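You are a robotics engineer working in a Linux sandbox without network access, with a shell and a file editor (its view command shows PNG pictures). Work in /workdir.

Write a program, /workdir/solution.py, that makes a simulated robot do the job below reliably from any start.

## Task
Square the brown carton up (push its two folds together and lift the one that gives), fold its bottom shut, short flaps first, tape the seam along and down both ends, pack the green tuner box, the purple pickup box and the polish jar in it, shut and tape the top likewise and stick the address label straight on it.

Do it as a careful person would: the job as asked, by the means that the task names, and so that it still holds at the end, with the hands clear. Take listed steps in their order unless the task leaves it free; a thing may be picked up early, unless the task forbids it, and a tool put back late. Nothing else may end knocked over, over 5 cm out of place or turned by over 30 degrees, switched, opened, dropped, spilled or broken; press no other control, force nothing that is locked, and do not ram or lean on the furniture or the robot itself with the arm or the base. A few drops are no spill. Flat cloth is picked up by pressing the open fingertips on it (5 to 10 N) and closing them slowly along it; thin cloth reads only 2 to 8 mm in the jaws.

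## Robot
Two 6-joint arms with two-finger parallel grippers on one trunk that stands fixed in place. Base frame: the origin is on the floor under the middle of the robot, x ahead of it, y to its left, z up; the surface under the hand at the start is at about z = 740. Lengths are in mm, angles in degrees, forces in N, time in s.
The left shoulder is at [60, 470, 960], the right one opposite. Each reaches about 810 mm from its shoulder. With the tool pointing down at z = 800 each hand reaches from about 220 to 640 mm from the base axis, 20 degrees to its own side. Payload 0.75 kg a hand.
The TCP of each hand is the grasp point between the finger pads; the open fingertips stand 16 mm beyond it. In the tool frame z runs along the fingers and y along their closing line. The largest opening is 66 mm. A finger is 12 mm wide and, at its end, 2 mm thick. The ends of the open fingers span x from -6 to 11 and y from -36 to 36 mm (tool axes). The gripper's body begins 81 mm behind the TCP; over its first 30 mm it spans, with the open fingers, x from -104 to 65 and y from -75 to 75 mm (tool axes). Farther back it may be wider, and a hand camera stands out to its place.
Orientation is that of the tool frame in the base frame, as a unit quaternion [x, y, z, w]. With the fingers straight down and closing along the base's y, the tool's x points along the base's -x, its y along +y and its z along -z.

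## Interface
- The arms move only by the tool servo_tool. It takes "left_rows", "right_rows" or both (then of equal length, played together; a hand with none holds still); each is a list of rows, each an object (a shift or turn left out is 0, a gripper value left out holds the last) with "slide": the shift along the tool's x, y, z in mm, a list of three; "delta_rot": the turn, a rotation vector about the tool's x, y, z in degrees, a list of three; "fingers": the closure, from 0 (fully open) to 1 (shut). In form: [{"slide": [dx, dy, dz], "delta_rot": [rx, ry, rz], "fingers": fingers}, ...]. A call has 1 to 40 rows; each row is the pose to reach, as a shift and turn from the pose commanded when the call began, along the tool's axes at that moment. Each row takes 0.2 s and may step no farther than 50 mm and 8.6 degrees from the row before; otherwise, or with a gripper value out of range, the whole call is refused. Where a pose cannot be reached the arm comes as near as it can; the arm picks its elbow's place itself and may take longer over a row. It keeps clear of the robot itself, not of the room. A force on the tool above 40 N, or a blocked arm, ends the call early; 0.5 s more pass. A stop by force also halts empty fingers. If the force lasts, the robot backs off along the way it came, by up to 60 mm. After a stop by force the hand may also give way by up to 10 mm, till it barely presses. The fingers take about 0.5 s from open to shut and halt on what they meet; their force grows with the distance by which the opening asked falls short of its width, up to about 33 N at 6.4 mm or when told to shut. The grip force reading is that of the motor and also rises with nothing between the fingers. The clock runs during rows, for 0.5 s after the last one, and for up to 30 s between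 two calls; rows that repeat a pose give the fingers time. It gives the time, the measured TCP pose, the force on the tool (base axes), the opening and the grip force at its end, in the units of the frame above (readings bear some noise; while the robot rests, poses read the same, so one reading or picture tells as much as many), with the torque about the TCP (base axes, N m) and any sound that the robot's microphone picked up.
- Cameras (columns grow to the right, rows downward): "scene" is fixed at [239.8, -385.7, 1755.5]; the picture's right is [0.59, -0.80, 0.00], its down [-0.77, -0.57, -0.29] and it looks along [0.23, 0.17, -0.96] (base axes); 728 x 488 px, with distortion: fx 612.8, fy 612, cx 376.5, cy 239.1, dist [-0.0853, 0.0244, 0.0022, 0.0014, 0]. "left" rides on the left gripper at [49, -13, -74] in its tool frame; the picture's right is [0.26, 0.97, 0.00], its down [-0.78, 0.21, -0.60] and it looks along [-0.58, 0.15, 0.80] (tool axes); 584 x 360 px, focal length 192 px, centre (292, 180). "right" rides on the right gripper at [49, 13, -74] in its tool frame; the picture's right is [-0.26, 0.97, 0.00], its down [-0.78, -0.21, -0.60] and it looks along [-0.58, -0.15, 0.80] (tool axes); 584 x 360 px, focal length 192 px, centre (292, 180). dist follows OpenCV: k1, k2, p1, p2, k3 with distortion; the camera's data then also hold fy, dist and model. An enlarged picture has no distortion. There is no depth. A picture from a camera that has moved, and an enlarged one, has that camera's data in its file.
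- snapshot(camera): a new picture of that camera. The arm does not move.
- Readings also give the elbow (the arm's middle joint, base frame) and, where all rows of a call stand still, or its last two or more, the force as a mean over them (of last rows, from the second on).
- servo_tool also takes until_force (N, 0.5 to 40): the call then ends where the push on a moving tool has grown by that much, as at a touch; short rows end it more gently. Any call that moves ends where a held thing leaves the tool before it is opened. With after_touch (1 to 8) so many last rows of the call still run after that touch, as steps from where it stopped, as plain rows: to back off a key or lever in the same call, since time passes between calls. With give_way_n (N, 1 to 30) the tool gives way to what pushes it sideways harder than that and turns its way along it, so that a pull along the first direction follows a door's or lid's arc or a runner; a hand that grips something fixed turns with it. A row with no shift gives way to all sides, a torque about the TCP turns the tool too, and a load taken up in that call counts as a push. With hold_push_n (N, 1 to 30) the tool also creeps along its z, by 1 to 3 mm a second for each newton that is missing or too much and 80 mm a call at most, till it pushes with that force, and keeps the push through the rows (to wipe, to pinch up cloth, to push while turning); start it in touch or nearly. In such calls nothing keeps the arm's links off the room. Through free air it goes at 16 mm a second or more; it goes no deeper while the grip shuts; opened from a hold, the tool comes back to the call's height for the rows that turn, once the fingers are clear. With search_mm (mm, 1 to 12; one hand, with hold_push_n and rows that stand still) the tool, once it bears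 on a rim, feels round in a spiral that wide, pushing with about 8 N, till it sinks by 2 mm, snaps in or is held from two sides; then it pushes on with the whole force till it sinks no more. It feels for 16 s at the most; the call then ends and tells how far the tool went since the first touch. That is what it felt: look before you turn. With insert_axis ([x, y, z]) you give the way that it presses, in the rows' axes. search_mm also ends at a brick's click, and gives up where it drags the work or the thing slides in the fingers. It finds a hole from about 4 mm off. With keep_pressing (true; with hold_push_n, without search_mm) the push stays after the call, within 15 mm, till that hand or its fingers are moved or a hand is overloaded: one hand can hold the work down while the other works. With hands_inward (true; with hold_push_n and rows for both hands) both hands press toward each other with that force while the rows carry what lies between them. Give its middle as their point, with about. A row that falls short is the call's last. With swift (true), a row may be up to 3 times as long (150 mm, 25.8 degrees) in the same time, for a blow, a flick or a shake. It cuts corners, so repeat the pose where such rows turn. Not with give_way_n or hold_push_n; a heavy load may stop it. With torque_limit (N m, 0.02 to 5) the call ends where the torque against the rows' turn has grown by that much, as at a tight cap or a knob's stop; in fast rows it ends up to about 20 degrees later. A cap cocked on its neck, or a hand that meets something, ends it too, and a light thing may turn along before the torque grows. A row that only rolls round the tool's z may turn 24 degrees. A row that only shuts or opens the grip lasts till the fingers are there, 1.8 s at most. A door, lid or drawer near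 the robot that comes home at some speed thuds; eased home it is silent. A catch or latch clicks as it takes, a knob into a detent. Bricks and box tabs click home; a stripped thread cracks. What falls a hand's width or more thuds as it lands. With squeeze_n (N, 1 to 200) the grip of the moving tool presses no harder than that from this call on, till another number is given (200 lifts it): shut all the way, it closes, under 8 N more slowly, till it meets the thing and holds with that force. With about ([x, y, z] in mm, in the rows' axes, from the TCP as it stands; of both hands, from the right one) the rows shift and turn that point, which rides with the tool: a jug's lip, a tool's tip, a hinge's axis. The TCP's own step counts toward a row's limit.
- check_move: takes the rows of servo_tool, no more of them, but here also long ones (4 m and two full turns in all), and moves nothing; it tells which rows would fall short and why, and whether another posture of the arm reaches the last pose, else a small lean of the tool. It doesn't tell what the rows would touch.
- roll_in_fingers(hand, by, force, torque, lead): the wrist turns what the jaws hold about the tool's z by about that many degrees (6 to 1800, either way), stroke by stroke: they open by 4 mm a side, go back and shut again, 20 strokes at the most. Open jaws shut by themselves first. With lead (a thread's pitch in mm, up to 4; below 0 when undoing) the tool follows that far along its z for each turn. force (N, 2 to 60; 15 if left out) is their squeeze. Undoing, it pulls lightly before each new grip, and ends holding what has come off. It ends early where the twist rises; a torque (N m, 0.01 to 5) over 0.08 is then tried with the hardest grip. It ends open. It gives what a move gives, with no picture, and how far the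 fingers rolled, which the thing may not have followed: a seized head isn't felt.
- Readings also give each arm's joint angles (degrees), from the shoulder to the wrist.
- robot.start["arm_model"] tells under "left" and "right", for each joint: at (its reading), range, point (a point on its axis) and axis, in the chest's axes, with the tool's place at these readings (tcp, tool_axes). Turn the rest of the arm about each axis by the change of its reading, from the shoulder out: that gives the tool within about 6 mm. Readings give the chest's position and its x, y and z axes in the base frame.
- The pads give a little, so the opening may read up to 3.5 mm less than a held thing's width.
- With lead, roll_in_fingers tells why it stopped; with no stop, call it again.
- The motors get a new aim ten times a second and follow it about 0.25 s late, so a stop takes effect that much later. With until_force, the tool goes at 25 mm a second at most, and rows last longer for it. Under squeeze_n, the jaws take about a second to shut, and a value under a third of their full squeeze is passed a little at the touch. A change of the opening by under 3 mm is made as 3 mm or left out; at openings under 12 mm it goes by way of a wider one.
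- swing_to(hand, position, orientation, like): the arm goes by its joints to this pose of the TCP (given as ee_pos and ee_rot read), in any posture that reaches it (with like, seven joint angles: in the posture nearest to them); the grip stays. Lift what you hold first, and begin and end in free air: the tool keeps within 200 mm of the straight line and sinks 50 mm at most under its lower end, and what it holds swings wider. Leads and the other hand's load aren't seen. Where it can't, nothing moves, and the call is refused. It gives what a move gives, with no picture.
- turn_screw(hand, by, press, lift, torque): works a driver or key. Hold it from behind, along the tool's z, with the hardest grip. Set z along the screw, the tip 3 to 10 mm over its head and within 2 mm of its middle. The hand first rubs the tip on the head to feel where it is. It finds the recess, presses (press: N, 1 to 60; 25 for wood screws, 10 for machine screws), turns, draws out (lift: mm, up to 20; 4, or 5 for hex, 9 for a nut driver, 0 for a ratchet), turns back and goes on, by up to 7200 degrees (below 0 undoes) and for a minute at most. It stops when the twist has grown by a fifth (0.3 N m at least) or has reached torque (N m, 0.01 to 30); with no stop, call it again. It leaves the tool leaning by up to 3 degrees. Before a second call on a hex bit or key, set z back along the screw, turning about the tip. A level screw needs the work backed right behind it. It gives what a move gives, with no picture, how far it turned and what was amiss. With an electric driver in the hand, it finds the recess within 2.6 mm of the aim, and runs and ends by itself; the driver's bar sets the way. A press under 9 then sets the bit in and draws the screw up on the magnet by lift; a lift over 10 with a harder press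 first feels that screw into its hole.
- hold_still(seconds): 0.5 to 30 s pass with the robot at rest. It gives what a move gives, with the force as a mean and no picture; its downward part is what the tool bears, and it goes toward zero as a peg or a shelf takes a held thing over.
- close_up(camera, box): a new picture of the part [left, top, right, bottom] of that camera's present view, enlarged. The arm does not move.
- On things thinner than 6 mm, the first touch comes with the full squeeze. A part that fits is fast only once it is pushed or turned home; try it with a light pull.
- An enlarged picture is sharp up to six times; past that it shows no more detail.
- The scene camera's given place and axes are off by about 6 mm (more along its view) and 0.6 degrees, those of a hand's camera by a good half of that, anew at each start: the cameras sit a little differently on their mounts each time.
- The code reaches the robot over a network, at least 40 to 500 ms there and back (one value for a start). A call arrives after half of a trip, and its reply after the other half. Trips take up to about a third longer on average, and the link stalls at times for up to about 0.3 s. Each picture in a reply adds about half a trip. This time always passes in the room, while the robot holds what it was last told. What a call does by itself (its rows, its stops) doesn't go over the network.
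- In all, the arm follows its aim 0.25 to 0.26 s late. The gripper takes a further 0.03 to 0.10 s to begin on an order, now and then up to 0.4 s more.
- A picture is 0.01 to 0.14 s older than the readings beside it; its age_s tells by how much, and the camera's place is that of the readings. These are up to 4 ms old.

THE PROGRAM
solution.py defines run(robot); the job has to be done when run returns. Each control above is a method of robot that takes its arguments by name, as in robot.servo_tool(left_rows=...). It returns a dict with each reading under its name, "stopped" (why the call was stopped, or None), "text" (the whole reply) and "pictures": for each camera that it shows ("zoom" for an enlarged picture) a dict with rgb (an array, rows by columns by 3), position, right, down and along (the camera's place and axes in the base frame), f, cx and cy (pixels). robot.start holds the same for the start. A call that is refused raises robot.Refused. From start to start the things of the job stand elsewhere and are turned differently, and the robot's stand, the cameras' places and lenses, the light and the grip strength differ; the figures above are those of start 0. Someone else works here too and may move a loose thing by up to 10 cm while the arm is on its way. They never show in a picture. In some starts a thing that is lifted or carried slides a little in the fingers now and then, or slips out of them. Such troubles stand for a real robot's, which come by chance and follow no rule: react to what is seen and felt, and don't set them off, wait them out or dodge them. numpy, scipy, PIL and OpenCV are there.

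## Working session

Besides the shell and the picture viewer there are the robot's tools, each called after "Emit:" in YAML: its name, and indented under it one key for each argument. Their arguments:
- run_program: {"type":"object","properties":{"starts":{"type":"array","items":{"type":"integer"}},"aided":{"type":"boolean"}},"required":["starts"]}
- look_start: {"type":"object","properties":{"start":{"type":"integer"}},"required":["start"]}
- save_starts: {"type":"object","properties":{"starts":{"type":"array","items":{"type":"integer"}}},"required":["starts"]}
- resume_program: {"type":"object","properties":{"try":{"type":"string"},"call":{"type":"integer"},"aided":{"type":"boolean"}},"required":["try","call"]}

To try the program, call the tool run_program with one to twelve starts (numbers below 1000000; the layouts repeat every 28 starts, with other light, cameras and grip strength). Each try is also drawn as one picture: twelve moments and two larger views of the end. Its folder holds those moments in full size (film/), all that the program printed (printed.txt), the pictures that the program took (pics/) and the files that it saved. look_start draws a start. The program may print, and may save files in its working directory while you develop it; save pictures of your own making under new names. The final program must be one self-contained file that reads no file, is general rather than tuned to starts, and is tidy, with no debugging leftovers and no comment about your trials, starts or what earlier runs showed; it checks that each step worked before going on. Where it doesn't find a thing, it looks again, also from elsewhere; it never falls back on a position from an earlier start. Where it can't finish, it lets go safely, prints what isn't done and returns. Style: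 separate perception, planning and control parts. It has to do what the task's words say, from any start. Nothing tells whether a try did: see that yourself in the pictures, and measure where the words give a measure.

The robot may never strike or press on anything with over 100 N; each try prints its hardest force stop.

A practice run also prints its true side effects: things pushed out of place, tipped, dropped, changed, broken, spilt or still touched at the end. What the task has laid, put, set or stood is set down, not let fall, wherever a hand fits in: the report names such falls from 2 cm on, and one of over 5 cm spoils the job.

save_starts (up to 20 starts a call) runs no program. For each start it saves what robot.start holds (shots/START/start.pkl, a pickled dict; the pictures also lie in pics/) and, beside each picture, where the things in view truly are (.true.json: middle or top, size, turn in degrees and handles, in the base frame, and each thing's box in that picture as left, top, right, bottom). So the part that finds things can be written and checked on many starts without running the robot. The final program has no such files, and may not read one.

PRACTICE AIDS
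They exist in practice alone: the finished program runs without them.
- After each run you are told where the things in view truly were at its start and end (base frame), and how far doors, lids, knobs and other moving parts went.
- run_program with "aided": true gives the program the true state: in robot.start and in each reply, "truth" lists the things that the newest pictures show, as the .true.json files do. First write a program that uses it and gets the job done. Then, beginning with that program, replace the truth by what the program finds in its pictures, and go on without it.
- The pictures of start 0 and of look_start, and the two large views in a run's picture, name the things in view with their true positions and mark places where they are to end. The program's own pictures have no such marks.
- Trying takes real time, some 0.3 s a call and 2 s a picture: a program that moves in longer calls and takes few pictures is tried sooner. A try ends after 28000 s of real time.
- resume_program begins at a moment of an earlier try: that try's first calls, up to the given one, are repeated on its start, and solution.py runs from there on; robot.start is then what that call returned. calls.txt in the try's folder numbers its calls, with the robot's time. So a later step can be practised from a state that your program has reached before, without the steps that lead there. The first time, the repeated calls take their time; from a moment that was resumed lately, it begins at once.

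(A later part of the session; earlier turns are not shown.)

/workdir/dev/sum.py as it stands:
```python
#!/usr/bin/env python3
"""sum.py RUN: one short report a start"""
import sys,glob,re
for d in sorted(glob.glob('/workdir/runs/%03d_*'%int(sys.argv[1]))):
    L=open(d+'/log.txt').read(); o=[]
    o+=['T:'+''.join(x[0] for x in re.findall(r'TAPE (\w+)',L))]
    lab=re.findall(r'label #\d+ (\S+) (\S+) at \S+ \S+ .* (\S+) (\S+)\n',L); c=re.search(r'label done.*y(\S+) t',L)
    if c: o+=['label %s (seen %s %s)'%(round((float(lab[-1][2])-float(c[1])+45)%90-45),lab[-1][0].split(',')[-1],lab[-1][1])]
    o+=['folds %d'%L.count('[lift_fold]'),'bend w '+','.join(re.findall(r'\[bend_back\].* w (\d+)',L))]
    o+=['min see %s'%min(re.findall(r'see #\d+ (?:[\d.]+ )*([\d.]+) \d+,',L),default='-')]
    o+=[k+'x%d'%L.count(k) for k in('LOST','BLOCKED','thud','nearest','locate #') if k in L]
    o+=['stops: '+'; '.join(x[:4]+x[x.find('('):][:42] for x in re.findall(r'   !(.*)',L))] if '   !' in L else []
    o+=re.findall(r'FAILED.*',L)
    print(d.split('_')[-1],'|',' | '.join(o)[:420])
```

Emit:
run_program:
  starts: [5,44,28,3,7,8,11,13,14,15]
  aided: true

```text
start 5: the program ran to its end; ended at 518 s after 284 calls; force stops 1, the hardest at 40 N; side effects: parts carton back bottom is still touched; pc pickup is still touched; pc tuners is still touched; pc polish is still touched; picture: runs/093_start5/film.png
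truly, at the start (base frame, mm): brown carton middle [491.0, -70.0, 742.0], turned -85.0 degrees; green tuner box middle [544.0, 180.0, 757.0], turned -90.0 degrees; brown carton inside top [447.0, -73.0, 828.0], turned -85.0 degrees; purple pickup box middle [436.0, 155.0, 759.0], turned -22.0 degrees; polish jar middle [483.0, 323.0, 761.0], turned -119.0 degrees; address label middle [605.0, 245.0, 815.0], turned -111.0 degrees; brown carton left bottom flap middle [399.0, -42.0, 749.0], turned to 0.0 degrees (shut 90.0, open 0.0); brown carton front bottom flap middle [398.0, -77.0, 742.0], turned to 0.0 degrees (shut 90.0, open 0.0); brown carton left wall middle [488.0, -35.0, 749.0], turned to 2.0 degrees (shut 90.0, open 0.0); brown carton back bottom flap middle [412.0, -247.0, 752.0], turned to 0.0 degrees (shut 90.0, open 0.0); brown carton back wall middle [505.0, -239.0, 752.0], turned to 178.0 degrees (shut 90.0, open 0.0); brown carton left top flap middle [578.0, -27.0, 749.0], turned to 0.0 degrees (shut 90.0, open 0.0); brown carton front top flap middle [585.0, -62.0, 742.0], turned to 0.0 degrees (shut 90.0, open 0.0); label feeder middle [661.0, 224.0, 777.0], turned -111.0 degrees
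truly, at the end (base frame, mm): brown carton middle [404.0, -422.0, 1106.0], turned -132.0 degrees; green tuner box middle [1.0, 86.0, 850.0], turned 179.0 degrees; address label middle [605.0, 245.0, 815.0], turned -111.0 degrees; brown carton right bottom flap middle [296.0, -394.0, 1179.0], turned to 73.1 degrees (shut 90.0, open 0.0); brown carton right wall middle [339.0, -367.0, 1231.0], turned to 89.0 degrees (shut 90.0, open 0.0); brown carton back bottom flap middle [230.0, -335.0, 1099.0], turned to 5.0 degrees (shut 90.0, open 0.0); brown carton back wall middle [304.0, -280.0, 1116.0], turned to 91.0 degrees (shut 90.0, open 0.0); brown carton right top flap middle [412.0, -318.0, 1248.0], turned to -1.2 degrees (shut 90.0, open 0.0); brown carton back top flap middle [381.0, -228.0, 1133.0], turned to 1.3 degrees (shut 90.0, open 0.0); brown carton front bottom flap middle [327.0, -473.0, 1089.0], turned to 0.6 degrees (shut 90.0, open 0.0); brown carton left bottom flap middle [319.0, -371.0, 1023.0], turned to 78.5 degrees (shut 90.0, open 0.0); brown carton left wall middle [369.0, -333.0, 991.0], turned to 89.0 degrees (shut 90.0, open 0.0); brown carton left top flap middle [442.0, -284.0, 1008.0], turned to 0.4 degrees (shut 90.0, open 0.0); brown carton front top flap middle [479.0, -369.0, 1123.0], turned to 1.2 degrees (shut 90.0, open 0.0)
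truly, parts that move: brown carton left bottom flap turns from 90 (shut) to 0 (open) degrees: 0 at the start, 0 to 141.9 on the way, 78.5 at the end; brown carton front bottom flap turns from 90 (shut) to 0 (open) degrees: 0 at the start, -0.9 to 9 on the way, 0.6 at the end; brown carton left wall turns from 90 (shut) to 0 (open) degrees: 2 at the start, 2 to 134.7 on the way, 89 at the end; brown carton back bottom flap turns from 90 (shut) to 0 (open) degrees: 0 at the start, -10.3 to 49 on the way, 5 at the end; brown carton back wall turns from 90 (shut) to 0 (open) degrees: 178 at the start, 45.3 to 178 on the way, 91 at the end; brown carton left top flap turns from 90 (shut) to 0 (open) degrees: 0 at the start, 0 to 2.4 on the way, 0.4 at the end; brown carton front top flap turns from 90 (shut) to 0 (open) degrees: 0 at the start, -3.9 to 2.3 on the way, 1.2 at the end; brown carton right bottom flap turns from 90 (shut) to 0 (open) degrees: -0 at the start, -1.3 to 108.8 on the way, 73.1 at the end
FAILED tape Trouble('the carton is not to be seen')

start 44: the program ran to its end; ended at 1057 s after 595 calls; force stops 0; side effects: none; picture: runs/093_start44/film.png
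truly, at the start (base frame, mm): brown carton middle [358.0, -65.0, 742.0], turned -89.0 degrees; green tuner box middle [417.0, 122.0, 757.0], turned 1.0 degrees; brown carton inside top [313.0, -65.0, 828.0], turned -89.0 degrees; purple pickup box middle [308.0, 157.0, 759.0], turned -82.0 degrees; polish jar middle [442.0, 275.0, 761.0], turned -12.0 degrees; address label middle [557.0, 112.0, 815.0], turned -81.0 degrees; brown carton left wall middle [357.0, -30.0, 749.0], turned to 2.0 degrees (shut 90.0, open 0.0); brown carton left bottom flap middle [267.0, -31.0, 749.0], turned to 0.0 degrees (shut 90.0, open 0.0); brown carton front bottom flap middle [264.0, -66.0, 742.0], turned to 0.0 degrees (shut 90.0, open 0.0); brown carton back wall middle [359.0, -235.0, 752.0], turned to 178.0 degrees (shut 90.0, open 0.0); brown carton left top flap middle [447.0, -29.0, 749.0], turned to 0.0 degrees (shut 90.0, open 0.0); brown carton front top flap middle [451.0, -64.0, 742.0], turned to 0.0 degrees (shut 90.0, open 0.0); brown carton back bottom flap middle [266.0, -236.0, 752.0], turned to 0.0 degrees (shut 90.0, open 0.0); brown carton back top flap middle [453.0, -234.0, 752.0], turned to 0.0 degrees (shut 90.0, open 0.0); label feeder middle [616.0, 122.0, 777.0], turned -81.0 degrees
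truly, at the end (base frame, mm): brown carton middle [493.0, -169.0, 792.0], turned -59.0 degrees; address label middle [452.0, -183.0, 845.0], turned -151.0 degrees; brown carton left top flap middle [380.0, -149.0, 839.0], turned to 90.0 degrees (shut 90.0, open 0.0); brown carton right top flap middle [460.0, -285.0, 839.0], turned to 90.0 degrees (shut 90.0, open 0.0); red tape gun middle [464.0, -541.0, 769.0], turned -3.0 degrees; brown carton left wall middle [357.0, -113.0, 792.0], turned to 87.7 degrees (shut 90.0, open 0.0); brown carton back top flap middle [385.0, -242.0, 843.0], turned to 90.0 degrees (shut 90.0, open 0.0); brown carton right wall middle [484.0, -321.0, 792.0], turned to 87.7 degrees (shut 90.0, open 0.0); brown carton front top flap middle [456.0, -191.0, 843.0], turned to 90.2 degrees (shut 90.0, open 0.0); brown carton back wall middle [348.0, -265.0, 792.0], turned to 92.3 degrees (shut 90.0, open 0.0); label feeder middle [616.0, 122.0, 777.0], turned -81.0 degrees
truly, parts that move: brown carton left wall turns from 90 (shut) to 0 (open) degrees: 2 at the start, 2 to 135 on the way, 87.7 at the end; brown carton left bottom flap turns from 90 (shut) to 0 (open) degrees: 0 at the start, -0.3 to 116.6 on the way, 89.7 at the end; brown carton front bottom flap turns from 90 (shut) to 0 (open) degrees: 0 at the start, -1.5 to 90.3 on the way, 90 at the end; brown carton back wall turns from 90 (shut) to 0 (open) degrees: 178 at the start, 45 to 178 on the way, 92.3 at the end; brown carton left top flap turns from 90 (shut) to 0 (open) degrees: 0 at the start, -3.8 to 102.5 on the way, 90 at the end; brown carton front top flap turns from 90 (shut) to 0 (open) degrees: 0 at the start, -0.1 to 90.3 on the way, 90.2 at the end; brown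 carton back bottom flap turns from 90 (shut) to 0 (open) degrees: 0 at the start, -1.7 to 90.3 on the way, 90 at the end; brown carton back top flap turns from 90 (shut) to 0 (open) degrees: 0 at the start, -0.2 to 90.3 on the way, 90 at the end

start 28: the program ran to its end; ended at 678 s after 479 calls; force stops 0; side effects: pc pickup is still touched; pc tuners is still touched; pc polish is still touched; picture: runs/093_start28/film.png
truly, at the start (base frame, mm): brown carton middle [441.0, -182.0, 742.0], turned -95.0 degrees; green tuner box middle [456.0, 71.0, 757.0], turned -52.0 degrees; brown carton inside top [396.0, -178.0, 828.0], turned -95.0 degrees; purple pickup box middle [313.0, 33.0, 759.0], turned 162.0 degrees; polish jar middle [379.0, 247.0, 761.0], turned -64.0 degrees; address label middle [569.0, 83.0, 815.0], turned -117.0 degrees; brown carton left wall middle [444.0, -147.0, 749.0], turned to 2.0 degrees (shut 90.0, open 0.0); brown carton back wall middle [427.0, -351.0, 752.0], turned to 178.0 degrees (shut 90.0, open 0.0); brown carton front bottom flap middle [347.0, -174.0, 742.0], turned to 0.0 degrees (shut 90.0, open 0.0); brown carton left bottom flap middle [354.0, -140.0, 749.0], turned to 0.0 degrees (shut 90.0, open 0.0); brown carton back bottom flap middle [334.0, -344.0, 752.0], turned to 0.0 degrees (shut 90.0, open 0.0); brown carton front top flap middle [534.0, -190.0, 742.0], turned to 0.0 degrees (shut 90.0, open 0.0); brown carton left top flap middle [533.0, -154.0, 749.0], turned to 0.0 degrees (shut 90.0, open 0.0); brown carton right wall middle [424.0, -387.0, 745.0], turned to 2.0 degrees (shut 90.0, open 0.0); brown carton back top flap middle [521.0, -359.0, 752.0], turned to 0.0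 degrees (shut 90.0, open 0.0); brown carton right bottom flap middle [335.0, -379.0, 745.0], turned to -0.0 degrees (shut 90.0, open 0.0)
truly, at the end (base frame, mm): green tuner box middle [6.0, 84.0, 850.0], turned 179.0 degrees; brown carton inside top [393.0, -215.0, 828.0], turned -90.0 degrees; purple pickup box middle [6.0, -81.0, 852.0], turned 0.0 degrees; polish jar middle [8.0, -1.0, 854.0], turned -64.0 degrees; address label middle [569.0, 83.0, 815.0], turned -117.0 degrees; red tape gun middle [521.0, -620.0, 769.0], turned 4.0 degrees; brown carton left wall middle [437.0, -180.0, 749.0], turned to 2.0 degrees (shut 90.0, open 0.0); brown carton left bottom flap middle [348.0, -180.0, 749.0], turned to 0.0 degrees (shut 90.0, open 0.0); brown carton right bottom flap middle [347.0, -420.0, 745.0], turned to -0.0 degrees (shut 90.0, open 0.0); brown carton right wall middle [437.0, -420.0, 745.0], turned to 2.0 degrees (shut 90.0, open 0.0); label feeder middle [623.0, 56.0, 777.0], turned -117.0 degrees; brown carton left top flap middle [527.0, -180.0, 749.0], turned to 0.0 degrees (shut 90.0, open 0.0); brown carton back wall middle [437.0, -385.0, 752.0], turned to 178.0 degrees (shut 90.0, open 0.0); brown carton back bottom flap middle [343.0, -385.0, 752.0], turned to 0.0 degrees (shut 90.0, open 0.0); brown carton front bottom flap middle [344.0, -215.0, 742.0], turned to 0.1 degrees (shut 90.0, open 0.0); brown carton right top flap middle [527.0, -420.0, 745.0], turned to -0.0 degrees (shut 90.0, open 0.0)
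truly, parts that move: brown carton left wall turns from 90 (shut) to 0 (open) degrees: 2 at the start, 2 to 2 on the way, 2 at the end; brown carton back wall turns from 90 (shut) to 0 (open) degrees: 178 at the start, 178 to 178 on the way, 178 at the end; brown carton front bottom flap turns from 90 (shut) to 0 (open) degrees: 0 at the start, 0 to 0.1 on the way, 0.1 at the end; brown carton left bottom flap turns from 90 (shut) to 0 (open) degrees: 0 at the start, 0 to 0 on the way, 0 at the end; brown carton back bottom flap turns from 90 (shut) to 0 (open) degrees: 0 at the start, 0 to 0 on the way, 0 at the end; brown carton front top flap turns from 90 (shut) to 0 (open) degrees: 0 at the start, 0 to 0 on the way, 0 at the end; brown carton left top flap turns from 90 (shut) to 0 (open) degrees: 0 at the start, 0 to 0 on the way, 0 at the end; brown carton right wall turns from 90 (shut) to 0 (open) degrees: 2 at the start, 2 to 2 on the way, 2 at the end
FAILED square_up Trouble('the carton would not open')

start 3: the program ran to its end; ended at 464 s after 235 calls; force stops 2, the hardest at 40 N; side effects: parts carton back is still touched; parts carton left bottom is still touched; parts carton back bottom is still touched; pc pickup is still touched; pc tuners is still touched; pc polish is still touched; picture: runs/093_start3/film.png
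truly, at the start (base frame, mm): green tuner box middle [468.0, 282.0, 757.0], turned 149.0 degrees; brown carton inside top [410.0, -222.0, 828.0], turned -81.0 degrees; purple pickup box middle [445.0, 6.0, 759.0], turned -87.0 degrees; polish jar middle [442.0, 155.0, 761.0], turned -9.0 degrees; address label middle [507.0, 64.0, 815.0], turned -72.0 degrees; brown carton left bottom flap middle [360.0, -194.0, 749.0], turned to 0.0 degrees (shut 90.0, open 0.0); brown carton front bottom flap middle [362.0, -229.0, 742.0], turned to 0.0 degrees (shut 90.0, open 0.0); brown carton left wall middle [449.0, -180.0, 749.0], turned to 2.0 degrees (shut 90.0, open 0.0); brown carton left top flap middle [538.0, -167.0, 749.0], turned to 0.0 degrees (shut 90.0, open 0.0); brown carton back bottom flap middle [387.0, -397.0, 752.0], turned to 0.0 degrees (shut 90.0, open 0.0); brown carton front top flap middle [547.0, -201.0, 742.0], turned to 0.0 degrees (shut 90.0, open 0.0); brown carton back wall middle [480.0, -383.0, 752.0], turned to 178.0 degrees (shut 90.0, open 0.0); brown carton right bottom flap middle [396.0, -431.0, 745.0], turned to -0.0 degrees (shut 90.0, open 0.0); brown carton right wall middle [485.0, -418.0, 745.0], turned to 2.0 degrees (shut 90.0, open 0.0); brown carton back top flap middle [573.0, -369.0, 752.0], turned to 0.0 degrees (shut 90.0, open 0.0); brown carton right top flap middle [574.0, -404.0, 745.0], turned to -0.0 degrees (shut 90.0, open 0.0)
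truly, at the end (base frame, mm): brown carton middle [320.0, -234.0, 881.0], turned -70.0 degrees; green tuner box middle [6.0, -82.0, 850.0], turned -179.0 degrees; brown carton inside top [372.0, -201.0, 957.0], turned -70.0 degrees; purple pickup box middle [-1.0, 85.0, 852.0], turned -180.0 degrees; polish jar middle [3.0, -2.0, 854.0], turned -9.0 degrees; address label middle [507.0, 64.0, 815.0], turned -72.0 degrees; brown carton left bottom flap middle [351.0, -127.0, 927.0], turned to 118.1 degrees (shut 90.0, open 0.0); brown carton right bottom flap middle [399.0, -277.0, 977.0], turned to 85.1 degrees (shut 90.0, open 0.0); brown carton left wall middle [351.0, -91.0, 898.0], turned to 87.4 degrees (shut 90.0, open 0.0); brown carton front bottom flap middle [283.0, -232.0, 967.0], turned to 7.9 degrees (shut 90.0, open 0.0); brown carton right wall middle [435.0, -317.0, 938.0], turned to 87.4 degrees (shut 90.0, open 0.0); brown carton back bottom flap middle [432.0, -172.0, 1042.0], turned to -12.3 degrees (shut 90.0, open 0.0); brown carton back wall middle [466.0, -174.0, 955.0], turned to 92.6 degrees (shut 90.0, open 0.0); brown carton left top flap middle [392.0, -91.0, 818.0], turned to 1.0 degrees (shut 90.0, open 0.0); brown carton right top flap middle [475.0, -317.0, 858.0], turned to -1.4 degrees (shut 90.0, open 0.0); brown carton back top flap middle [507.0, -174.0, 871.0], turned to 0.9 degrees (shut 90.0, open 0.0)
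truly, parts that move: brown carton left bottom flap turns from 90 (shut) to 0 (open) degrees: 0 at the start, 0 to 139.5 on the way, 118.1 at the end; brown carton front bottom flap turns from 90 (shut) to 0 (open) degrees: 0 at the start, -0.9 to 14.4 on the way, 7.9 at the end; brown carton left wall turns from 90 (shut) to 0 (open) degrees: 2 at the start, 2 to 135 on the way, 87.4 at the end; brown carton left top flap turns from 90 (shut) to 0 (open) degrees: 0 at the start, 0 to 2.8 on the way, 1 at the end; brown carton back bottom flap turns from 90 (shut) to 0 (open) degrees: 0 at the start, -16.6 to 49.6 on the way, -12.3 at the end; brown carton front top flap turns from 90 (shut) to 0 (open) degrees: 0 at the start, -1.8 to 3.4 on the way, 1.2 at the end; brown carton back wall turns from 90 (shut) to 0 (open) degrees: 178 at the start, 45 to 178 on the way, 92.6 at the end; brown carton right bottom flap turns from 90 (shut) to 0 (open) degrees: -0 at the start, -1.4 to 108.7 on the way, 85.1 at the end
FAILED tape Trouble('dev: force stops')

start 7: the program ran to its end; ended at 189 s after 87 calls; force stops 1, the hardest at 40 N; side effects: pc pickup is still touched; pc tuners is still touched; picture: runs/093_start7/film.png
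truly, at the start (base frame, mm): green tuner box middle [477.0, 205.0, 757.0], turned -22.0 degrees; brown carton inside top [410.0, -117.0, 828.0], turned -102.0 degrees; purple pickup box middle [381.0, 73.0, 759.0], turned 147.0 degrees; polish jar middle [502.0, 91.0, 761.0], turned -152.0 degrees; address label middle [616.0, 142.0, 815.0], turned -114.0 degrees; brown carton front bottom flap middle [362.0, -107.0, 742.0], turned to 0.0 degrees (shut 90.0, open 0.0); brown carton left bottom flap middle [373.0, -73.0, 749.0], turned to 0.0 degrees (shut 90.0, open 0.0); brown carton left wall middle [461.0, -92.0, 749.0], turned to 2.0 degrees (shut 90.0, open 0.0); brown carton back bottom flap middle [326.0, -273.0, 752.0], turned to 0.0 degrees (shut 90.0, open 0.0); brown carton back wall middle [418.0, -293.0, 752.0], turned to 178.0 degrees (shut 90.0, open 0.0); brown carton left top flap middle [549.0, -111.0, 749.0], turned to 0.0 degrees (shut 90.0, open 0.0); brown carton front top flap middle [545.0, -146.0, 742.0], turned to 0.0 degrees (shut 90.0, open 0.0); brown carton back top flap middle [509.0, -312.0, 752.0], turned to 0.0 degrees (shut 90.0, open 0.0); label feeder middle [670.0, 118.0, 777.0], turned -114.0 degrees
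truly, at the end (base frame, mm): brown carton middle [453.0, -127.0, 742.0], turned -102.0 degrees; green tuner box middle [7.0, -85.0, 850.0], turned 0.0 degrees; brown carton inside top [410.0, -117.0, 828.0], turned -102.0 degrees; purple pickup box middle [10.0, -3.0, 852.0], turned 179.0 degrees; polish jar middle [591.0, 47.0, 761.0], turned -157.0 degrees; address label middle [615.0, 147.0, 815.0], turned -117.0 degrees; label feeder middle [668.0, 120.0, 777.0], turned -117.0 degrees; brown carton left top flap middle [549.0, -111.0, 749.0], turned to 0.0 degrees (shut 90.0, open 0.0); brown carton left wall middle [461.0, -92.0, 749.0], turned to 2.0 degrees (shut 90.0, open 0.0); brown carton front top flap middle [545.0, -146.0, 742.0], turned to 0.0 degrees (shut 90.0, open 0.0); brown carton left bottom flap middle [373.0, -73.0, 749.0], turned to 0.0 degrees (shut 90.0, open 0.0); brown carton front bottom flap middle [362.0, -107.0, 742.0], turned to 0.0 degrees (shut 90.0, open 0.0); leaflet middle [847.0, -219.0, 873.0], turned -91.0 degrees; brown carton back top flap middle [509.0, -312.0, 752.0], turned to 0.0 degrees (shut 90.0, open 0.0); brown carton back wall middle [418.0, -293.0, 752.0], turned to 178.0 degrees (shut 90.0, open 0.0); brown carton back bottom flap middle [326.0, -273.0, 752.0], turned to 0.0 degrees (shut 90.0, open 0.0)
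truly, parts that move: brown carton front bottom flap turns from 90 (shut) to 0 (open) degrees: 0 at the start, 0 to 0 on the way, 0 at the end; brown carton left bottom flap turns from 90 (shut) to 0 (open) degrees: 0 at the start, 0 to 0 on the way, 0 at the end; brown carton left wall turns from 90 (shut) to 0 (open) degrees: 2 at the start, 2 to 2 on the way, 2 at the end; brown carton back bottom flap turns from 90 (shut) to 0 (open) degrees: 0 at the start, 0 to 0 on the way, 0 at the end; brown carton back wall turns from 90 (shut) to 0 (open) degrees: 178 at the start, 178 to 178 on the way, 178 at the end; brown carton left top flap turns from 90 (shut) to 0 (open) degrees: 0 at the start, 0 to 0 on the way, 0 at the end; brown carton front top flap turns from 90 (shut) to 0 (open) degrees: 0 at the start, 0 to 0 on the way, 0 at the end; brown carton back top flap turns from 90 (shut) to 0 (open) degrees: 0 at the start, 0 to 0 on the way, 0 at the end
FAILED clear_table Trouble('the polish jar could not be taken up')

start 8: the program ran to its end; ended at 1048 s after 591 calls; force stops 1, the hardest at 40 N; side effects: none; picture: runs/093_start8/film.png
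truly, at the start (base frame, mm): green tuner box middle [472.0, 218.0, 757.0], turned 71.0 degrees; brown carton inside top [465.0, -137.0, 828.0], turned -95.0 degrees; purple pickup box middle [409.0, 39.0, 759.0], turned 17.0 degrees; polish jar middle [367.0, 316.0, 761.0], turned -13.0 degrees; address label middle [566.0, 125.0, 815.0], turned -90.0 degrees; brown carton left bottom flap middle [422.0, -98.0, 749.0], turned to 0.0 degrees (shut 90.0, open 0.0); brown carton front bottom flap middle [415.0, -133.0, 742.0], turned to 0.0 degrees (shut 90.0, open 0.0); brown carton back bottom flap middle [402.0, -302.0, 752.0], turned to 0.0 degrees (shut 90.0, open 0.0); brown carton left wall middle [512.0, -105.0, 749.0], turned to 2.0 degrees (shut 90.0, open 0.0); brown carton back wall middle [495.0, -310.0, 752.0], turned to 178.0 degrees (shut 90.0, open 0.0); brown carton left top flap middle [602.0, -113.0, 749.0], turned to 0.0 degrees (shut 90.0, open 0.0); brown carton front top flap middle [603.0, -148.0, 742.0], turned to 0.0 degrees (shut 90.0, open 0.0)
truly, at the end (base frame, mm): brown carton middle [495.0, -171.0, 792.0], turned -57.0 degrees; address label middle [451.0, -184.0, 845.0], turned -149.0 degrees; brown carton left top flap middle [382.0, -152.0, 839.0], turned to 90.0 degrees (shut 90.0, open 0.0); brown carton right top flap middle [465.0, -286.0, 839.0], turned to 90.0 degrees (shut 90.0, open 0.0); brown carton left wall middle [357.0, -116.0, 792.0], turned to 88.6 degrees (shut 90.0, open 0.0); brown carton back top flap middle [387.0, -244.0, 843.0], turned to 90.0 degrees (shut 90.0, open 0.0); brown carton front top flap middle [459.0, -194.0, 843.0], turned to 90.2 degrees (shut 90.0, open 0.0); brown carton right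 wall middle [489.0, -322.0, 792.0], turned to 88.6 degrees (shut 90.0, open 0.0); brown carton back wall middle [351.0, -268.0, 792.0], turned to 91.4 degrees (shut 90.0, open 0.0); label feeder middle [626.0, 125.0, 777.0], turned -90.0 degrees; red tape gun middle [600.0, -540.0, 769.0], turned 8.0 degrees; brown carton left bottom flap middle [382.0, -152.0, 745.0], turned to 89.7 degrees (shut 90.0, open 0.0)
truly, parts that move: brown carton left bottom flap turns from 90 (shut) to 0 (open) degrees: 0 at the start, -0.6 to 109.7 on the way, 89.7 at the end; brown carton front bottom flap turns from 90 (shut) to 0 (open) degrees: 0 at the start, 0 to 90.3 on the way, 90 at the end; brown carton back bottom flap turns from 90 (shut) to 0 (open) degrees: 0 at the start, -1.5 to 90.3 on the way, 90 at the end; brown carton left wall turns from 90 (shut) to 0 (open) degrees: 2 at the start, 2 to 135 on the way, 88.6 at the end; brown carton back wall turns from 90 (shut) to 0 (open) degrees: 178 at the start, 45 to 178 on the way, 91.4 at the end; brown carton left top flap turns from 90 (shut) to 0 (open) degrees: 0 at the start, 0 to 102.5 on the way, 90 at the end; brown carton front top flap turns from 90 (shut) to 0 (open) degrees: 0 at the start, -0.6 to 90.3 on the way, 90.2 at the end; brown carton back top flap turns from 90 (shut) to 0 (open) degrees: 0 at the start, -1.8 to 90.3 on the way, 90 at the end

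start 11: the program ran to its end; ended at 1052 s after 565 calls; force stops 0; side effects: none; picture: runs/093_start11/film.png
truly, at the start (base frame, mm): brown carton middle [445.0, -15.0, 742.0], turned -90.0 degrees; green tuner box middle [423.0, 272.0, 757.0], turned 80.0 degrees; brown carton inside top [400.0, -15.0, 828.0], turned -90.0 degrees; purple pickup box middle [306.0, 156.0, 759.0], turned -14.0 degrees; polish jar middle [314.0, 400.0, 761.0], turned 41.0 degrees; address label middle [516.0, 225.0, 815.0], turned -90.0 degrees; brown carton left bottom flap middle [355.0, 20.0, 749.0], turned to 0.0 degrees (shut 90.0, open 0.0); brown carton front bottom flap middle [351.0, -15.0, 742.0], turned to 0.0 degrees (shut 90.0, open 0.0); brown carton left wall middle [445.0, 20.0, 749.0], turned to 2.0 degrees (shut 90.0, open 0.0); brown carton back bottom flap middle [351.0, -185.0, 752.0], turned to 0.0 degrees (shut 90.0, open 0.0); label feeder middle [576.0, 225.0, 777.0], turned -90.0 degrees; brown carton back wall middle [445.0, -185.0, 752.0], turned to 178.0 degrees (shut 90.0, open 0.0); brown carton left top flap middle [535.0, 20.0, 749.0], turned to 0.0 degrees (shut 90.0, open 0.0); brown carton front top flap middle [539.0, -15.0, 742.0], turned to 0.0 degrees (shut 90.0, open 0.0); brown carton back top flap middle [539.0, -185.0, 752.0], turned to 0.0 degrees (shut 90.0, open 0.0)
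truly, at the end (base frame, mm): brown carton middle [504.0, -155.0, 792.0], turned -58.0 degrees; address label middle [465.0, -183.0, 845.0], turned -149.0 degrees; brown carton left top flap middle [391.0, -136.0, 839.0], turned to 89.9 degrees (shut 90.0, open 0.0); brown carton right top flap middle [472.0, -271.0, 839.0], turned to 89.9 degrees (shut 90.0, open 0.0); brown carton left wall middle [367.0, -100.0, 792.0], turned to 87.8 degrees (shut 90.0, open 0.0); red tape gun middle [476.0, -429.0, 769.0], turned 19.0 degrees; brown carton back top flap middle [397.0, -229.0, 843.0], turned to 90.0 degrees (shut 90.0, open 0.0); brown carton front top flap middle [467.0, -178.0, 843.0], turned to 90.2 degrees (shut 90.0, open 0.0); brown carton right wall middle [496.0, -307.0, 792.0], turned to 87.8 degrees (shut 90.0, open 0.0); brown carton back wall middle [360.0, -252.0, 792.0], turned to 92.2 degrees (shut 90.0, open 0.0); label feeder middle [576.0, 225.0, 777.0], turned -90.0 degrees
truly, parts that move: brown carton left bottom flap turns from 90 (shut) to 0 (open) degrees: 0 at the start, 0 to 112.5 on the way, 89.7 at the end; brown carton front bottom flap turns from 90 (shut) to 0 (open) degrees: 0 at the start, -1.8 to 90.3 on the way, 90 at the end; brown carton left wall turns from 90 (shut) to 0 (open) degrees: 2 at the start, 2 to 134.9 on the way, 87.8 at the end; brown carton back bottom flap turns from 90 (shut) to 0 (open) degrees: 0 at the start, -1.5 to 90.3 on the way, 90 at the end; brown carton back wall turns from 90 (shut) to 0 (open) degrees: 178 at the start, 45.1 to 178 on the way, 92.2 at the end; brown carton left top flap turns from 90 (shut) to 0 (open) degrees: 0 at the start, 0 to 102.5 on the way, 89.9 at the end; brown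 carton front top flap turns from 90 (shut) to 0 (open) degrees: 0 at the start, -1.9 to 90.3 on the way, 90.2 at the end; brown carton back top flap turns from 90 (shut) to 0 (open) degrees: 0 at the start, -1.9 to 90.3 on the way, 90 at the end

start 13: the program ran to its end; ended at 998 s after 588 calls; force stops 0; side effects: none; picture: runs/093_start13/film.png
truly, at the start (base frame, mm): brown carton middle [494.0, -43.0, 742.0], turned -85.0 degrees; green tuner box middle [425.0, 165.0, 757.0], turned 52.0 degrees; brown carton inside top [450.0, -47.0, 828.0], turned -85.0 degrees; purple pickup box middle [307.0, 127.0, 759.0], turned 66.0 degrees; polish jar middle [347.0, 282.0, 761.0], turned -156.0 degrees; address label middle [538.0, 212.0, 815.0], turned -116.0 degrees; brown carton left bottom flap middle [402.0, -16.0, 749.0], turned to 0.0 degrees (shut 90.0, open 0.0); brown carton front bottom flap middle [401.0, -52.0, 742.0], turned to 0.0 degrees (shut 90.0, open 0.0); label feeder middle [592.0, 186.0, 777.0], turned -116.0 degrees; brown carton back bottom flap middle [416.0, -221.0, 752.0], turned to 0.0 degrees (shut 90.0, open 0.0); brown carton left wall middle [491.0, -8.0, 749.0], turned to 2.0 degrees (shut 90.0, open 0.0); brown carton right bottom flap middle [423.0, -255.0, 745.0], turned to -0.0 degrees (shut 90.0, open 0.0); brown carton back wall middle [510.0, -212.0, 752.0], turned to 178.0 degrees (shut 90.0, open 0.0); brown carton left top flap middle [581.0, 0.0, 749.0], turned to 0.0 degrees (shut 90.0, open 0.0); brown carton front top flap middle [588.0, -34.0, 742.0], turned to 0.0 degrees (shut 90.0, open 0.0)
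truly, at the end (base frame, mm): brown carton middle [503.0, -164.0, 792.0], turned -58.0 degrees; address label middle [458.0, -178.0, 845.0], turned -148.0 degrees; brown carton left top flap middle [390.0, -145.0, 839.0], turned to 89.9 degrees (shut 90.0, open 0.0); brown carton right top flap middle [471.0, -280.0, 839.0], turned to 89.9 degrees (shut 90.0, open 0.0); brown carton left wall middle [366.0, -109.0, 792.0], turned to 87.7 degrees (shut 90.0, open 0.0); brown carton back top flap middle [395.0, -238.0, 843.0], turned to 90.0 degrees (shut 90.0, open 0.0); brown carton right wall middle [495.0, -316.0, 792.0], turned to 87.7 degrees (shut 90.0, open 0.0); red tape gun middle [539.0, -489.0, 769.0], turned 18.0 degrees; brown carton front top flap middle [466.0, -187.0, 843.0], turned to 90.2 degrees (shut 90.0, open 0.0); brown carton back wall middle [359.0, -261.0, 792.0], turned to 92.3 degrees (shut 90.0, open 0.0); label feeder middle [592.0, 186.0, 777.0], turned -116.0 degrees; brown carton right bottom flap middle [471.0, -280.0, 745.0], turned to 89.7 degrees (shut 90.0, open 0.0); brown carton front bottom flap middle [466.0, -187.0, 742.0], turned to 90.0 degrees (shut 90.0, open 0.0)
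truly, parts that move: brown carton left bottom flap turns from 90 (shut) to 0 (open) degrees: 0 at the start, 0 to 113.3 on the way, 89.7 at the end; brown carton front bottom flap turns from 90 (shut) to 0 (open) degrees: 0 at the start, -0.1 to 90.3 on the way, 90 at the end; brown carton back bottom flap turns from 90 (shut) to 0 (open) degrees: 0 at the start, -1 to 90.3 on the way, 90 at the end; brown carton left wall turns from 90 (shut) to 0 (open) degrees: 2 at the start, 2 to 135 on the way, 87.7 at the end; brown carton right bottom flap turns from 90 (shut) to 0 (open) degrees: -0 at the start, -3 to 106.3 on the way, 89.7 at the end; brown carton back wall turns from 90 (shut) to 0 (open) degrees: 178 at the start, 45 to 178 on the way, 92.3 at the end; brown carton left top flap turns from 90 (shut) to 0 (open) degrees: 0 at the start, 0 to 102.5 on the way, 89.9 at the end; brown carton front top flap turns from 90 (shut) to 0 (open) degrees: 0 at the start, -1.5 to 90.3 on the way, 90.2 at the end

start 14: the program ran to its end; ended at 360 s after 185 calls; force stops 0; side effects: pc pickup is still touched; pc tuners is still touched; pc polish is still touched; picture: runs/093_start14/film.png
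truly, at the start (base frame, mm): brown carton middle [474.0, -68.0, 742.0], turned -85.0 degrees; green tuner box middle [414.0, 294.0, 757.0], turned 61.0 degrees; brown carton inside top [429.0, -71.0, 828.0], turned -85.0 degrees; purple pickup box middle [332.0, 134.0, 759.0], turned 86.0 degrees; polish jar middle [414.0, 152.0, 761.0], turned 23.0 degrees; address label middle [524.0, 219.0, 815.0], turned -74.0 degrees; brown carton left bottom flap middle [381.0, -40.0, 749.0], turned to 0.0 degrees (shut 90.0, open 0.0); brown carton front bottom flap middle [380.0, -75.0, 742.0], turned to 0.0 degrees (shut 90.0, open 0.0); brown carton left wall middle [471.0, -33.0, 749.0], turned to 2.0 degrees (shut 90.0, open 0.0); brown carton back bottom flap middle [393.0, -245.0, 752.0], turned to 0.0 degrees (shut 90.0, open 0.0); brown carton back wall middle [487.0, -237.0, 752.0], turned to 178.0 degrees (shut 90.0, open 0.0); brown carton right bottom flap middle [400.0, -279.0, 745.0], turned to -0.0 degrees (shut 90.0, open 0.0); brown carton left top flap middle [560.0, -26.0, 749.0], turned to 0.0 degrees (shut 90.0, open 0.0); brown carton front top flap middle [567.0, -60.0, 742.0], turned to 0.0 degrees (shut 90.0, open 0.0); brown carton right wall middle [490.0, -272.0, 745.0], turned to 2.0 degrees (shut 90.0, open 0.0); brown carton back top flap middle [581.0, -230.0, 752.0], turned to 0.0 degrees (shut 90.0, open 0.0)
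truly, at the end (base frame, mm): green tuner box middle [12.0, -80.0, 850.0], turned 1.0 degrees; brown carton inside top [289.0, -121.0, 828.0], turned -80.0 degrees; purple pickup box middle [9.0, 81.0, 852.0], turned 0.0 degrees; polish jar middle [11.0, -2.0, 854.0], turned 23.0 degrees; address label middle [524.0, 219.0, 815.0], turned -74.0 degrees; brown carton left wall middle [326.0, -78.0, 749.0], turned to 2.0 degrees (shut 90.0, open 0.0); brown carton right bottom flap middle [280.0, -330.0, 745.0], turned to -0.0 degrees (shut 90.0, open 0.0); brown carton left top flap middle [415.0, -62.0, 749.0], turned to 0.0 degrees (shut 90.0, open 0.0); brown carton back bottom flap middle [270.0, -296.0, 752.0], turned to 0.0 degrees (shut 90.0, open 0.0); brown carton right wall middle [369.0, -315.0, 745.0], turned to 2.0 degrees (shut 90.0, open 0.0); brown carton left bottom flap middle [238.0, -94.0, 749.0], turned to 0.0 degrees (shut 90.0, open 0.0); red tape gun middle [500.0, -441.0, 769.0], turned 16.0 degrees; brown carton back wall middle [362.0, -280.0, 752.0], turned to 178.0 degrees (shut 90.0, open 0.0); brown carton front top flap middle [425.0, -96.0, 742.0], turned to 0.0 degrees (shut 90.0, open 0.0); brown carton front bottom flap middle [240.0, -129.0, 742.0], turned to 0.1 degrees (shut 90.0, open 0.0); brown carton right top flap middle [457.0, -299.0, 745.0], turned to -0.0 degrees (shut 90.0, open 0.0)
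truly, parts that move: brown carton left bottom flap turns from 90 (shut) to 0 (open) degrees: 0 at the start, 0 to 0 on the way, 0 at the end; brown carton front bottom flap turns from 90 (shut) to 0 (open) degrees: 0 at the start, 0 to 0.1 on the way, 0.1 at the end; brown carton left wall turns from 90 (shut) to 0 (open) degrees: 2 at the start, 2 to 2 on the way, 2 at the end; brown carton back bottom flap turns from 90 (shut) to 0 (open) degrees: 0 at the start, 0 to 0 on the way, 0 at the end; brown carton back wall turns from 90 (shut) to 0 (open) degrees: 178 at the start, 178 to 178 on the way, 178 at the end; brown carton right bottom flap turns from 90 (shut) to 0 (open) degrees: -0 at the start, -0 to -0 on the way, -0 at the end; brown carton left top flap turns from 90 (shut) to 0 (open) degrees: 0 at the start, 0 to 0 on the way, 0 at the end; brown carton front top flap turns from 90 (shut) to 0 (open) degrees: 0 at the start, 0 to 0 on the way, 0 at the end
FAILED square_up Trouble('the carton would not open')

start 15: the program ran to its end; ended at 907 s after 520 calls; force stops 1, the hardest at 40 N; side effects: parts carton back top is still touched; parts carton front top is still touched; picture: runs/093_start15/film.png
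truly, at the start (base frame, mm): brown carton middle [414.0, -246.0, 742.0], turned -96.0 degrees; green tuner box middle [419.0, 111.0, 757.0], turned 177.0 degrees; brown carton inside top [370.0, -242.0, 828.0], turned -96.0 degrees; purple pickup box middle [357.0, 2.0, 759.0], turned -67.0 degrees; polish jar middle [462.0, 228.0, 761.0], turned -57.0 degrees; address label middle [528.0, 30.0, 815.0], turned -75.0 degrees; brown carton left wall middle [418.0, -211.0, 749.0], turned to 2.0 degrees (shut 90.0, open 0.0); brown carton left top flap middle [507.0, -220.0, 749.0], turned to 0.0 degrees (shut 90.0, open 0.0); brown carton front top flap middle [508.0, -255.0, 742.0], turned to 0.0 degrees (shut 90.0, open 0.0); brown carton back wall middle [398.0, -415.0, 752.0], turned to 178.0 degrees (shut 90.0, open 0.0); brown carton back top flap middle [491.0, -424.0, 752.0], turned to 0.0 degrees (shut 90.0, open 0.0); brown carton left bottom flap middle [328.0, -203.0, 749.0], turned to 0.0 degrees (shut 90.0, open 0.0); brown carton front bottom flap middle [321.0, -237.0, 742.0], turned to 0.0 degrees (shut 90.0, open 0.0); brown carton back bottom flap middle [304.0, -406.0, 752.0], turned to 0.0 degrees (shut 90.0, open 0.0); leaflet middle [716.0, -349.0, 873.0], turned -100.0 degrees; label feeder middle [586.0, 45.0, 777.0], turned -75.0 degrees
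truly, at the end (base frame, mm): brown carton middle [505.0, -165.0, 792.0], turned -58.0 degrees; address label middle [528.0, 30.0, 815.0], turned -75.0 degrees; brown carton left top flap middle [393.0, -146.0, 839.0], turned to 90.0 degrees (shut 90.0, open 0.0); brown carton left wall middle [369.0, -110.0, 792.0], turned to 87.7 degrees (shut 90.0, open 0.0); brown carton back top flap middle [398.0, -239.0, 843.0], turned to 90.3 degrees (shut 90.0, open 0.0); brown carton front top flap middle [469.0, -188.0, 843.0], turned to 90.3 degrees (shut 90.0, open 0.0); red tape gun middle [466.0, -727.0, 769.0], turned -1.0 degrees; brown carton back wall middle [361.0, -262.0, 792.0], turned to 92.3 degrees (shut 90.0, open 0.0); brown carton back bottom flap middle [398.0, -239.0, 742.0], turned to 90.0 degrees (shut 90.0, open 0.0); brown carton front bottom flap middle [469.0, -188.0, 742.0], turned to 90.0 degrees (shut 90.0, open 0.0); brown carton right top flap middle [473.0, -281.0, 839.0], turned to 90.0 degrees (shut 90.0, open 0.0); brown carton right bottom flap middle [473.0, -281.0, 745.0], turned to 89.7 degrees (shut 90.0, open 0.0); brown carton right wall middle [497.0, -317.0, 792.0], turned to 87.7 degrees (shut 90.0, open 0.0); label feeder middle [586.0, 45.0, 777.0], turned -75.0 degrees; leaflet middle [716.0, -349.0, 873.0], turned -100.0 degrees
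truly, parts that move: brown carton left wall turns from 90 (shut) to 0 (open) degrees: 2 at the start, 2 to 135 on the way, 87.7 at the end; brown carton left top flap turns from 90 (shut) to 0 (open) degrees: 0 at the start, -0.3 to 102.5 on the way, 90 at the end; brown carton front top flap turns from 90 (shut) to 0 (open) degrees: 0 at the start, -1.2 to 90.3 on the way, 90.3 at the end; brown carton back wall turns from 90 (shut) to 0 (open) degrees: 178 at the start, 45 to 178 on the way, 92.3 at the end; brown carton back top flap turns from 90 (shut) to 0 (open) degrees: 0 at the start, -0.7 to 90.3 on the way, 90.3 at the end; brown carton left bottom flap turns from 90 (shut) to 0 (open) degrees: 0 at the start, -0.9 to 114 on the way, 89.7 at the end; brown carton front bottom flap turns from 90 (shut) to 0 (open) degrees: 0 at the start, -2.4 to 90.3 on the way, 90 at the end; brown carton back bottom flap turns from 90 (shut) to 0 (open) degrees: 0 at the start, -2.1 to 90.3 on the way, 90 at the end
FAILED tape Trouble('the tape gun could not be taken up')
```

```bash
cd /workdir; dev/sum.py 93
```

```text
start11 | T:TT | label -1 (seen -1 1.00) | folds 1 | bend w 3,3 | min see 0.68
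start13 | T:TT | label 0 (seen 0 1.00) | folds 1 | bend w 3,3 | min see 0.76
start14 | T: | folds 0 | bend w  | min see 0.82 | FAILED square_up #184 Trouble('the carton would not open') square_up:1935 < run:2600
start15 | T:T | folds 1 | bend w 3,3 | min see 0.74 | stops: 480 (right hand): the held thing left the tool; 494 (right hand): the held thing left the tool; 508 (right hand): the held thing left the tool; 512 (right hand): the force on the tool passed | FAILED tape #519 Trouble('the tape gun could not be taken up') take_gun:2211 < g:2640 < lay_tape:2344 < tape:2360 < run:2600
start28 | T: | folds 7 | bend w  | min see 0.90 | stops: 60 s(left hand): the held thing left the tool; | FAILED square_up #478 Trouble('the carton would not open') square_up:1935 < run:2600
start3 | T: | folds 1 | bend w 5 | min see 0.61 | stops: 231 (right hand): the force on the tool passed; 234 (right hand): the force on the tool passed | FAILED tape #234 Trouble('dev: force stops') g:2535 < drive:301 < _d:2610 < travel:1666 < face:1806
start44 | T:TT | label -2 (seen -1 1.00) | folds 1 | bend w 4,3 | min see 0.77
start5 | T: | folds 2 | bend w 6 | min see 0.11 | locate #x1 | stops: 268 (right hand): the force on the tool passed | FAILED tape #283 Trouble('the carton is not to be seen') see_carton:1829 < see:2630 < tape:2358 < run:2600
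start7 | T: | folds 0 | bend w  | min see - | locate #x1 | stops: 69 s(left hand): the force on the tool passed  | FAILED clear_table #86 Trouble('the polish jar could not be taken up') pick:1760 < store:1780 < clear_table:1798 < run:2600
start8 | T:TT | label -2 (seen -2 1.00) | folds 1 | bend w 3,3 | min see 0.73 | thudx1 | locate #x1 | stops: 270 (right hand): the held thing left the tool; 275 (right hand): the force on the tool passed
```

```bash
cd /workdir; for s in 5 3 44 11; do echo == $s; sed -n '/\[fold_left\]/,/\[fold_back\]/p' runs/093_start$s/log.txt | sed '/\[fold_back\]/{n;q}' | head -19 | cut -c1-125; done
```

```text
== 5
[fold_left] #221 t=434 | L 429,-84,925 lag 1,-2,2 F 3,-4,10 w 40
     ~  C 316,-256,876 y-60.0 t90; wall 90; Blrfb 105,51,0,0
   ease 2,-2,8 4
   follow #229 0.59 396,-194,29,87,100,-2,51,1 err 12,9,-3,-1
   press r 3,3,2 7
   follow #234 0.85 401,-196,33,88,100,-2,100,1 err 7,11,2,0
[pin_right] #234 t=447 | R 398,-288,918 lag 3,3,2 F 1,0,9 w 0
     ~  C 316,-250,876 y-59.0 t90; wall 88; Blrfb 115,104,0,0; Tlrfb 1,0,1,0
   ease 2,0,7 3
[bend_back] #238 t=454 | L 420,-86,932 lag 2,-2,2 F -5,16,6 w 6
   follow #243 0.54 401,-196,33,88,92,0,92,50 err 9,12,2,0
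[take_over] #245 t=463 | R 482,-250,969 lag 2,-1,-3 F 14,-1,-1 w 3
   press r 4,4,12 13
   press r 3,3,4 13
[fold_back] #251 t=476 | L 348,-36,1020 lag 1,-1,1 F 1,1,-7 w 26 | R 469,-261,925 lag 3,3,4 F 12,-1,4 w 6
== 3
[fold_left] #184 t=391 | L 427,-81,923 lag 1,-3,3 F -1,0,9 w 40
     ~  C 319,-238,876 y-58.0 t90; wall 87; Blrfb 110,50,0,0
   ease 2,-3,9 4
   follow #192 0.33 397,-192,31,87,100,1,50,0 err 8,-7,-4,-1
   press r 1,2,2 7
   follow #197 0.91 402,-193,35,88,100,1,100,0 err 3,-5,1,0
[pin_right] #197 t=405 | R 403,-286,918 lag 1,2,2 F 3,2,9 w 0
     ~  C 324,-236,876 y-56.0 t90; wall 88; Blrfb 115,103,0,0; Tlrfb 1,0,1,0
   ease 2,-2,8 3
[bend_back] #201 t=413 | L 418,-84,932 lag 3,-1,2 F -5,15,5 w 5
   follow #206 0.62 404,-201,36,91,92,0,92,50 err 9,-7,3,3
[take_over] #208 t=422 | R 485,-247,967 lag 2,-1,-1 F 11,0,-1 w 2
   press r 4,4,14 13
   press r 3,4,6 13
[fold_back] #214 t=435 | L 344,-35,1019 lag 2,0,1 F 0,1,-7 w 26 | R 474,-260,923 lag 3,4,6 F 11,1,4 w 6
== 44
[fold_left] #185 t=347 | L 427,-80,923 lag -1,-3,4 F 2,-4,9 w 40
     ~  C 315,-241,879 y-61.0 t90; wall 87; Blrfb 111,50,-1,0; Tlrfb -1,-,4,0
   ease 1,-5,10 6
   follow #193 0.45 396,-192,31,87,100,1,50,-1 err 11,-2,3,-1
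   press r 3,0,-1 7
   follow #198 0.84 386,-178,31,87,100,1,100,-1 err 3,5,1,-1
[pin_right] #198 t=358 | R 401,-283,920 lag 3,0,-1 F 3,3,13 w 0
     ~  C 305,-224,876 y-60.0 t90; wall 87; Blrfb 111,110,-1,0; Tlrfb -1,0,-,0
   ease 2,-4,11 3
[bend_back] #202 t=364 | L 409,-70,932 lag 3,-1,2 F -3,9,7 w 4
   follow #207 0.91 379,-182,32,88,92,0,92,50 err 0,4,0,0
[take_over] #209 t=372 | R 459,-237,967 lag 3,-1,0 F 12,-1,-2 w 3
   press r 1,-1,-2 13
   press r 2,0,-2 13
[fold_back] #215 t=384 | L 339,-16,1016 lag 2,-2,4 F 0,-1,-7 w 26 | R 448,-245,931 lag 2,0,-2 F 10,1,9 w 0
[fold_left] #445 t=785 | L 467,-85,841 lag 2,0,2 F 5,-6,10 w 40
== 11
[fold_left] #168 t=335 | L 424,-82,923 lag 1,-3,3 F 1,-1,10 w 40
     ~  C 325,-250,877 y-60.0 t90; wall 91; Blrfb 106,50,0,0
   ease 2,-4,8 4
   follow #176 0.56 394,-195,30,88,100,1,50,-1 err -8,-2,-4,0
   press r 2,2,3 7
   follow #181 0.81 401,-190,35,88,100,1,100,-1 err 0,0,0,0
[pin_right] #181 t=347 | R 399,-289,917 lag 2,2,3 F 3,2,9 w 0
     ~  C 327,-238,876 y-55.0 t90; wall 87; Blrfb 108,104,-1,0
   ease 2,-2,7 3
[bend_back] #185 t=354 | L 415,-81,931 lag 3,0,3 F -5,15,5 w 3
   follow #190 0.83 398,-193,36,88,92,0,92,50 err 0,-1,-1,0
[take_over] #192 t=362 | R 482,-242,968 lag 2,-1,-1 F 4,-1,-1 w 2
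   press r 1,0,-1 13
   press r 2,1,-1 13
[fold_back] #198 t=375 | L 341,-32,1021 lag 2,-1,0 F 0,2,-6 w 26 | R 471,-252,930 lag 2,1,-1 F 10,1,7 w 0
[fold_left] #420 t=776 | L 470,-87,841 lag 3,-1,3 F -8,9,6 w 40
```

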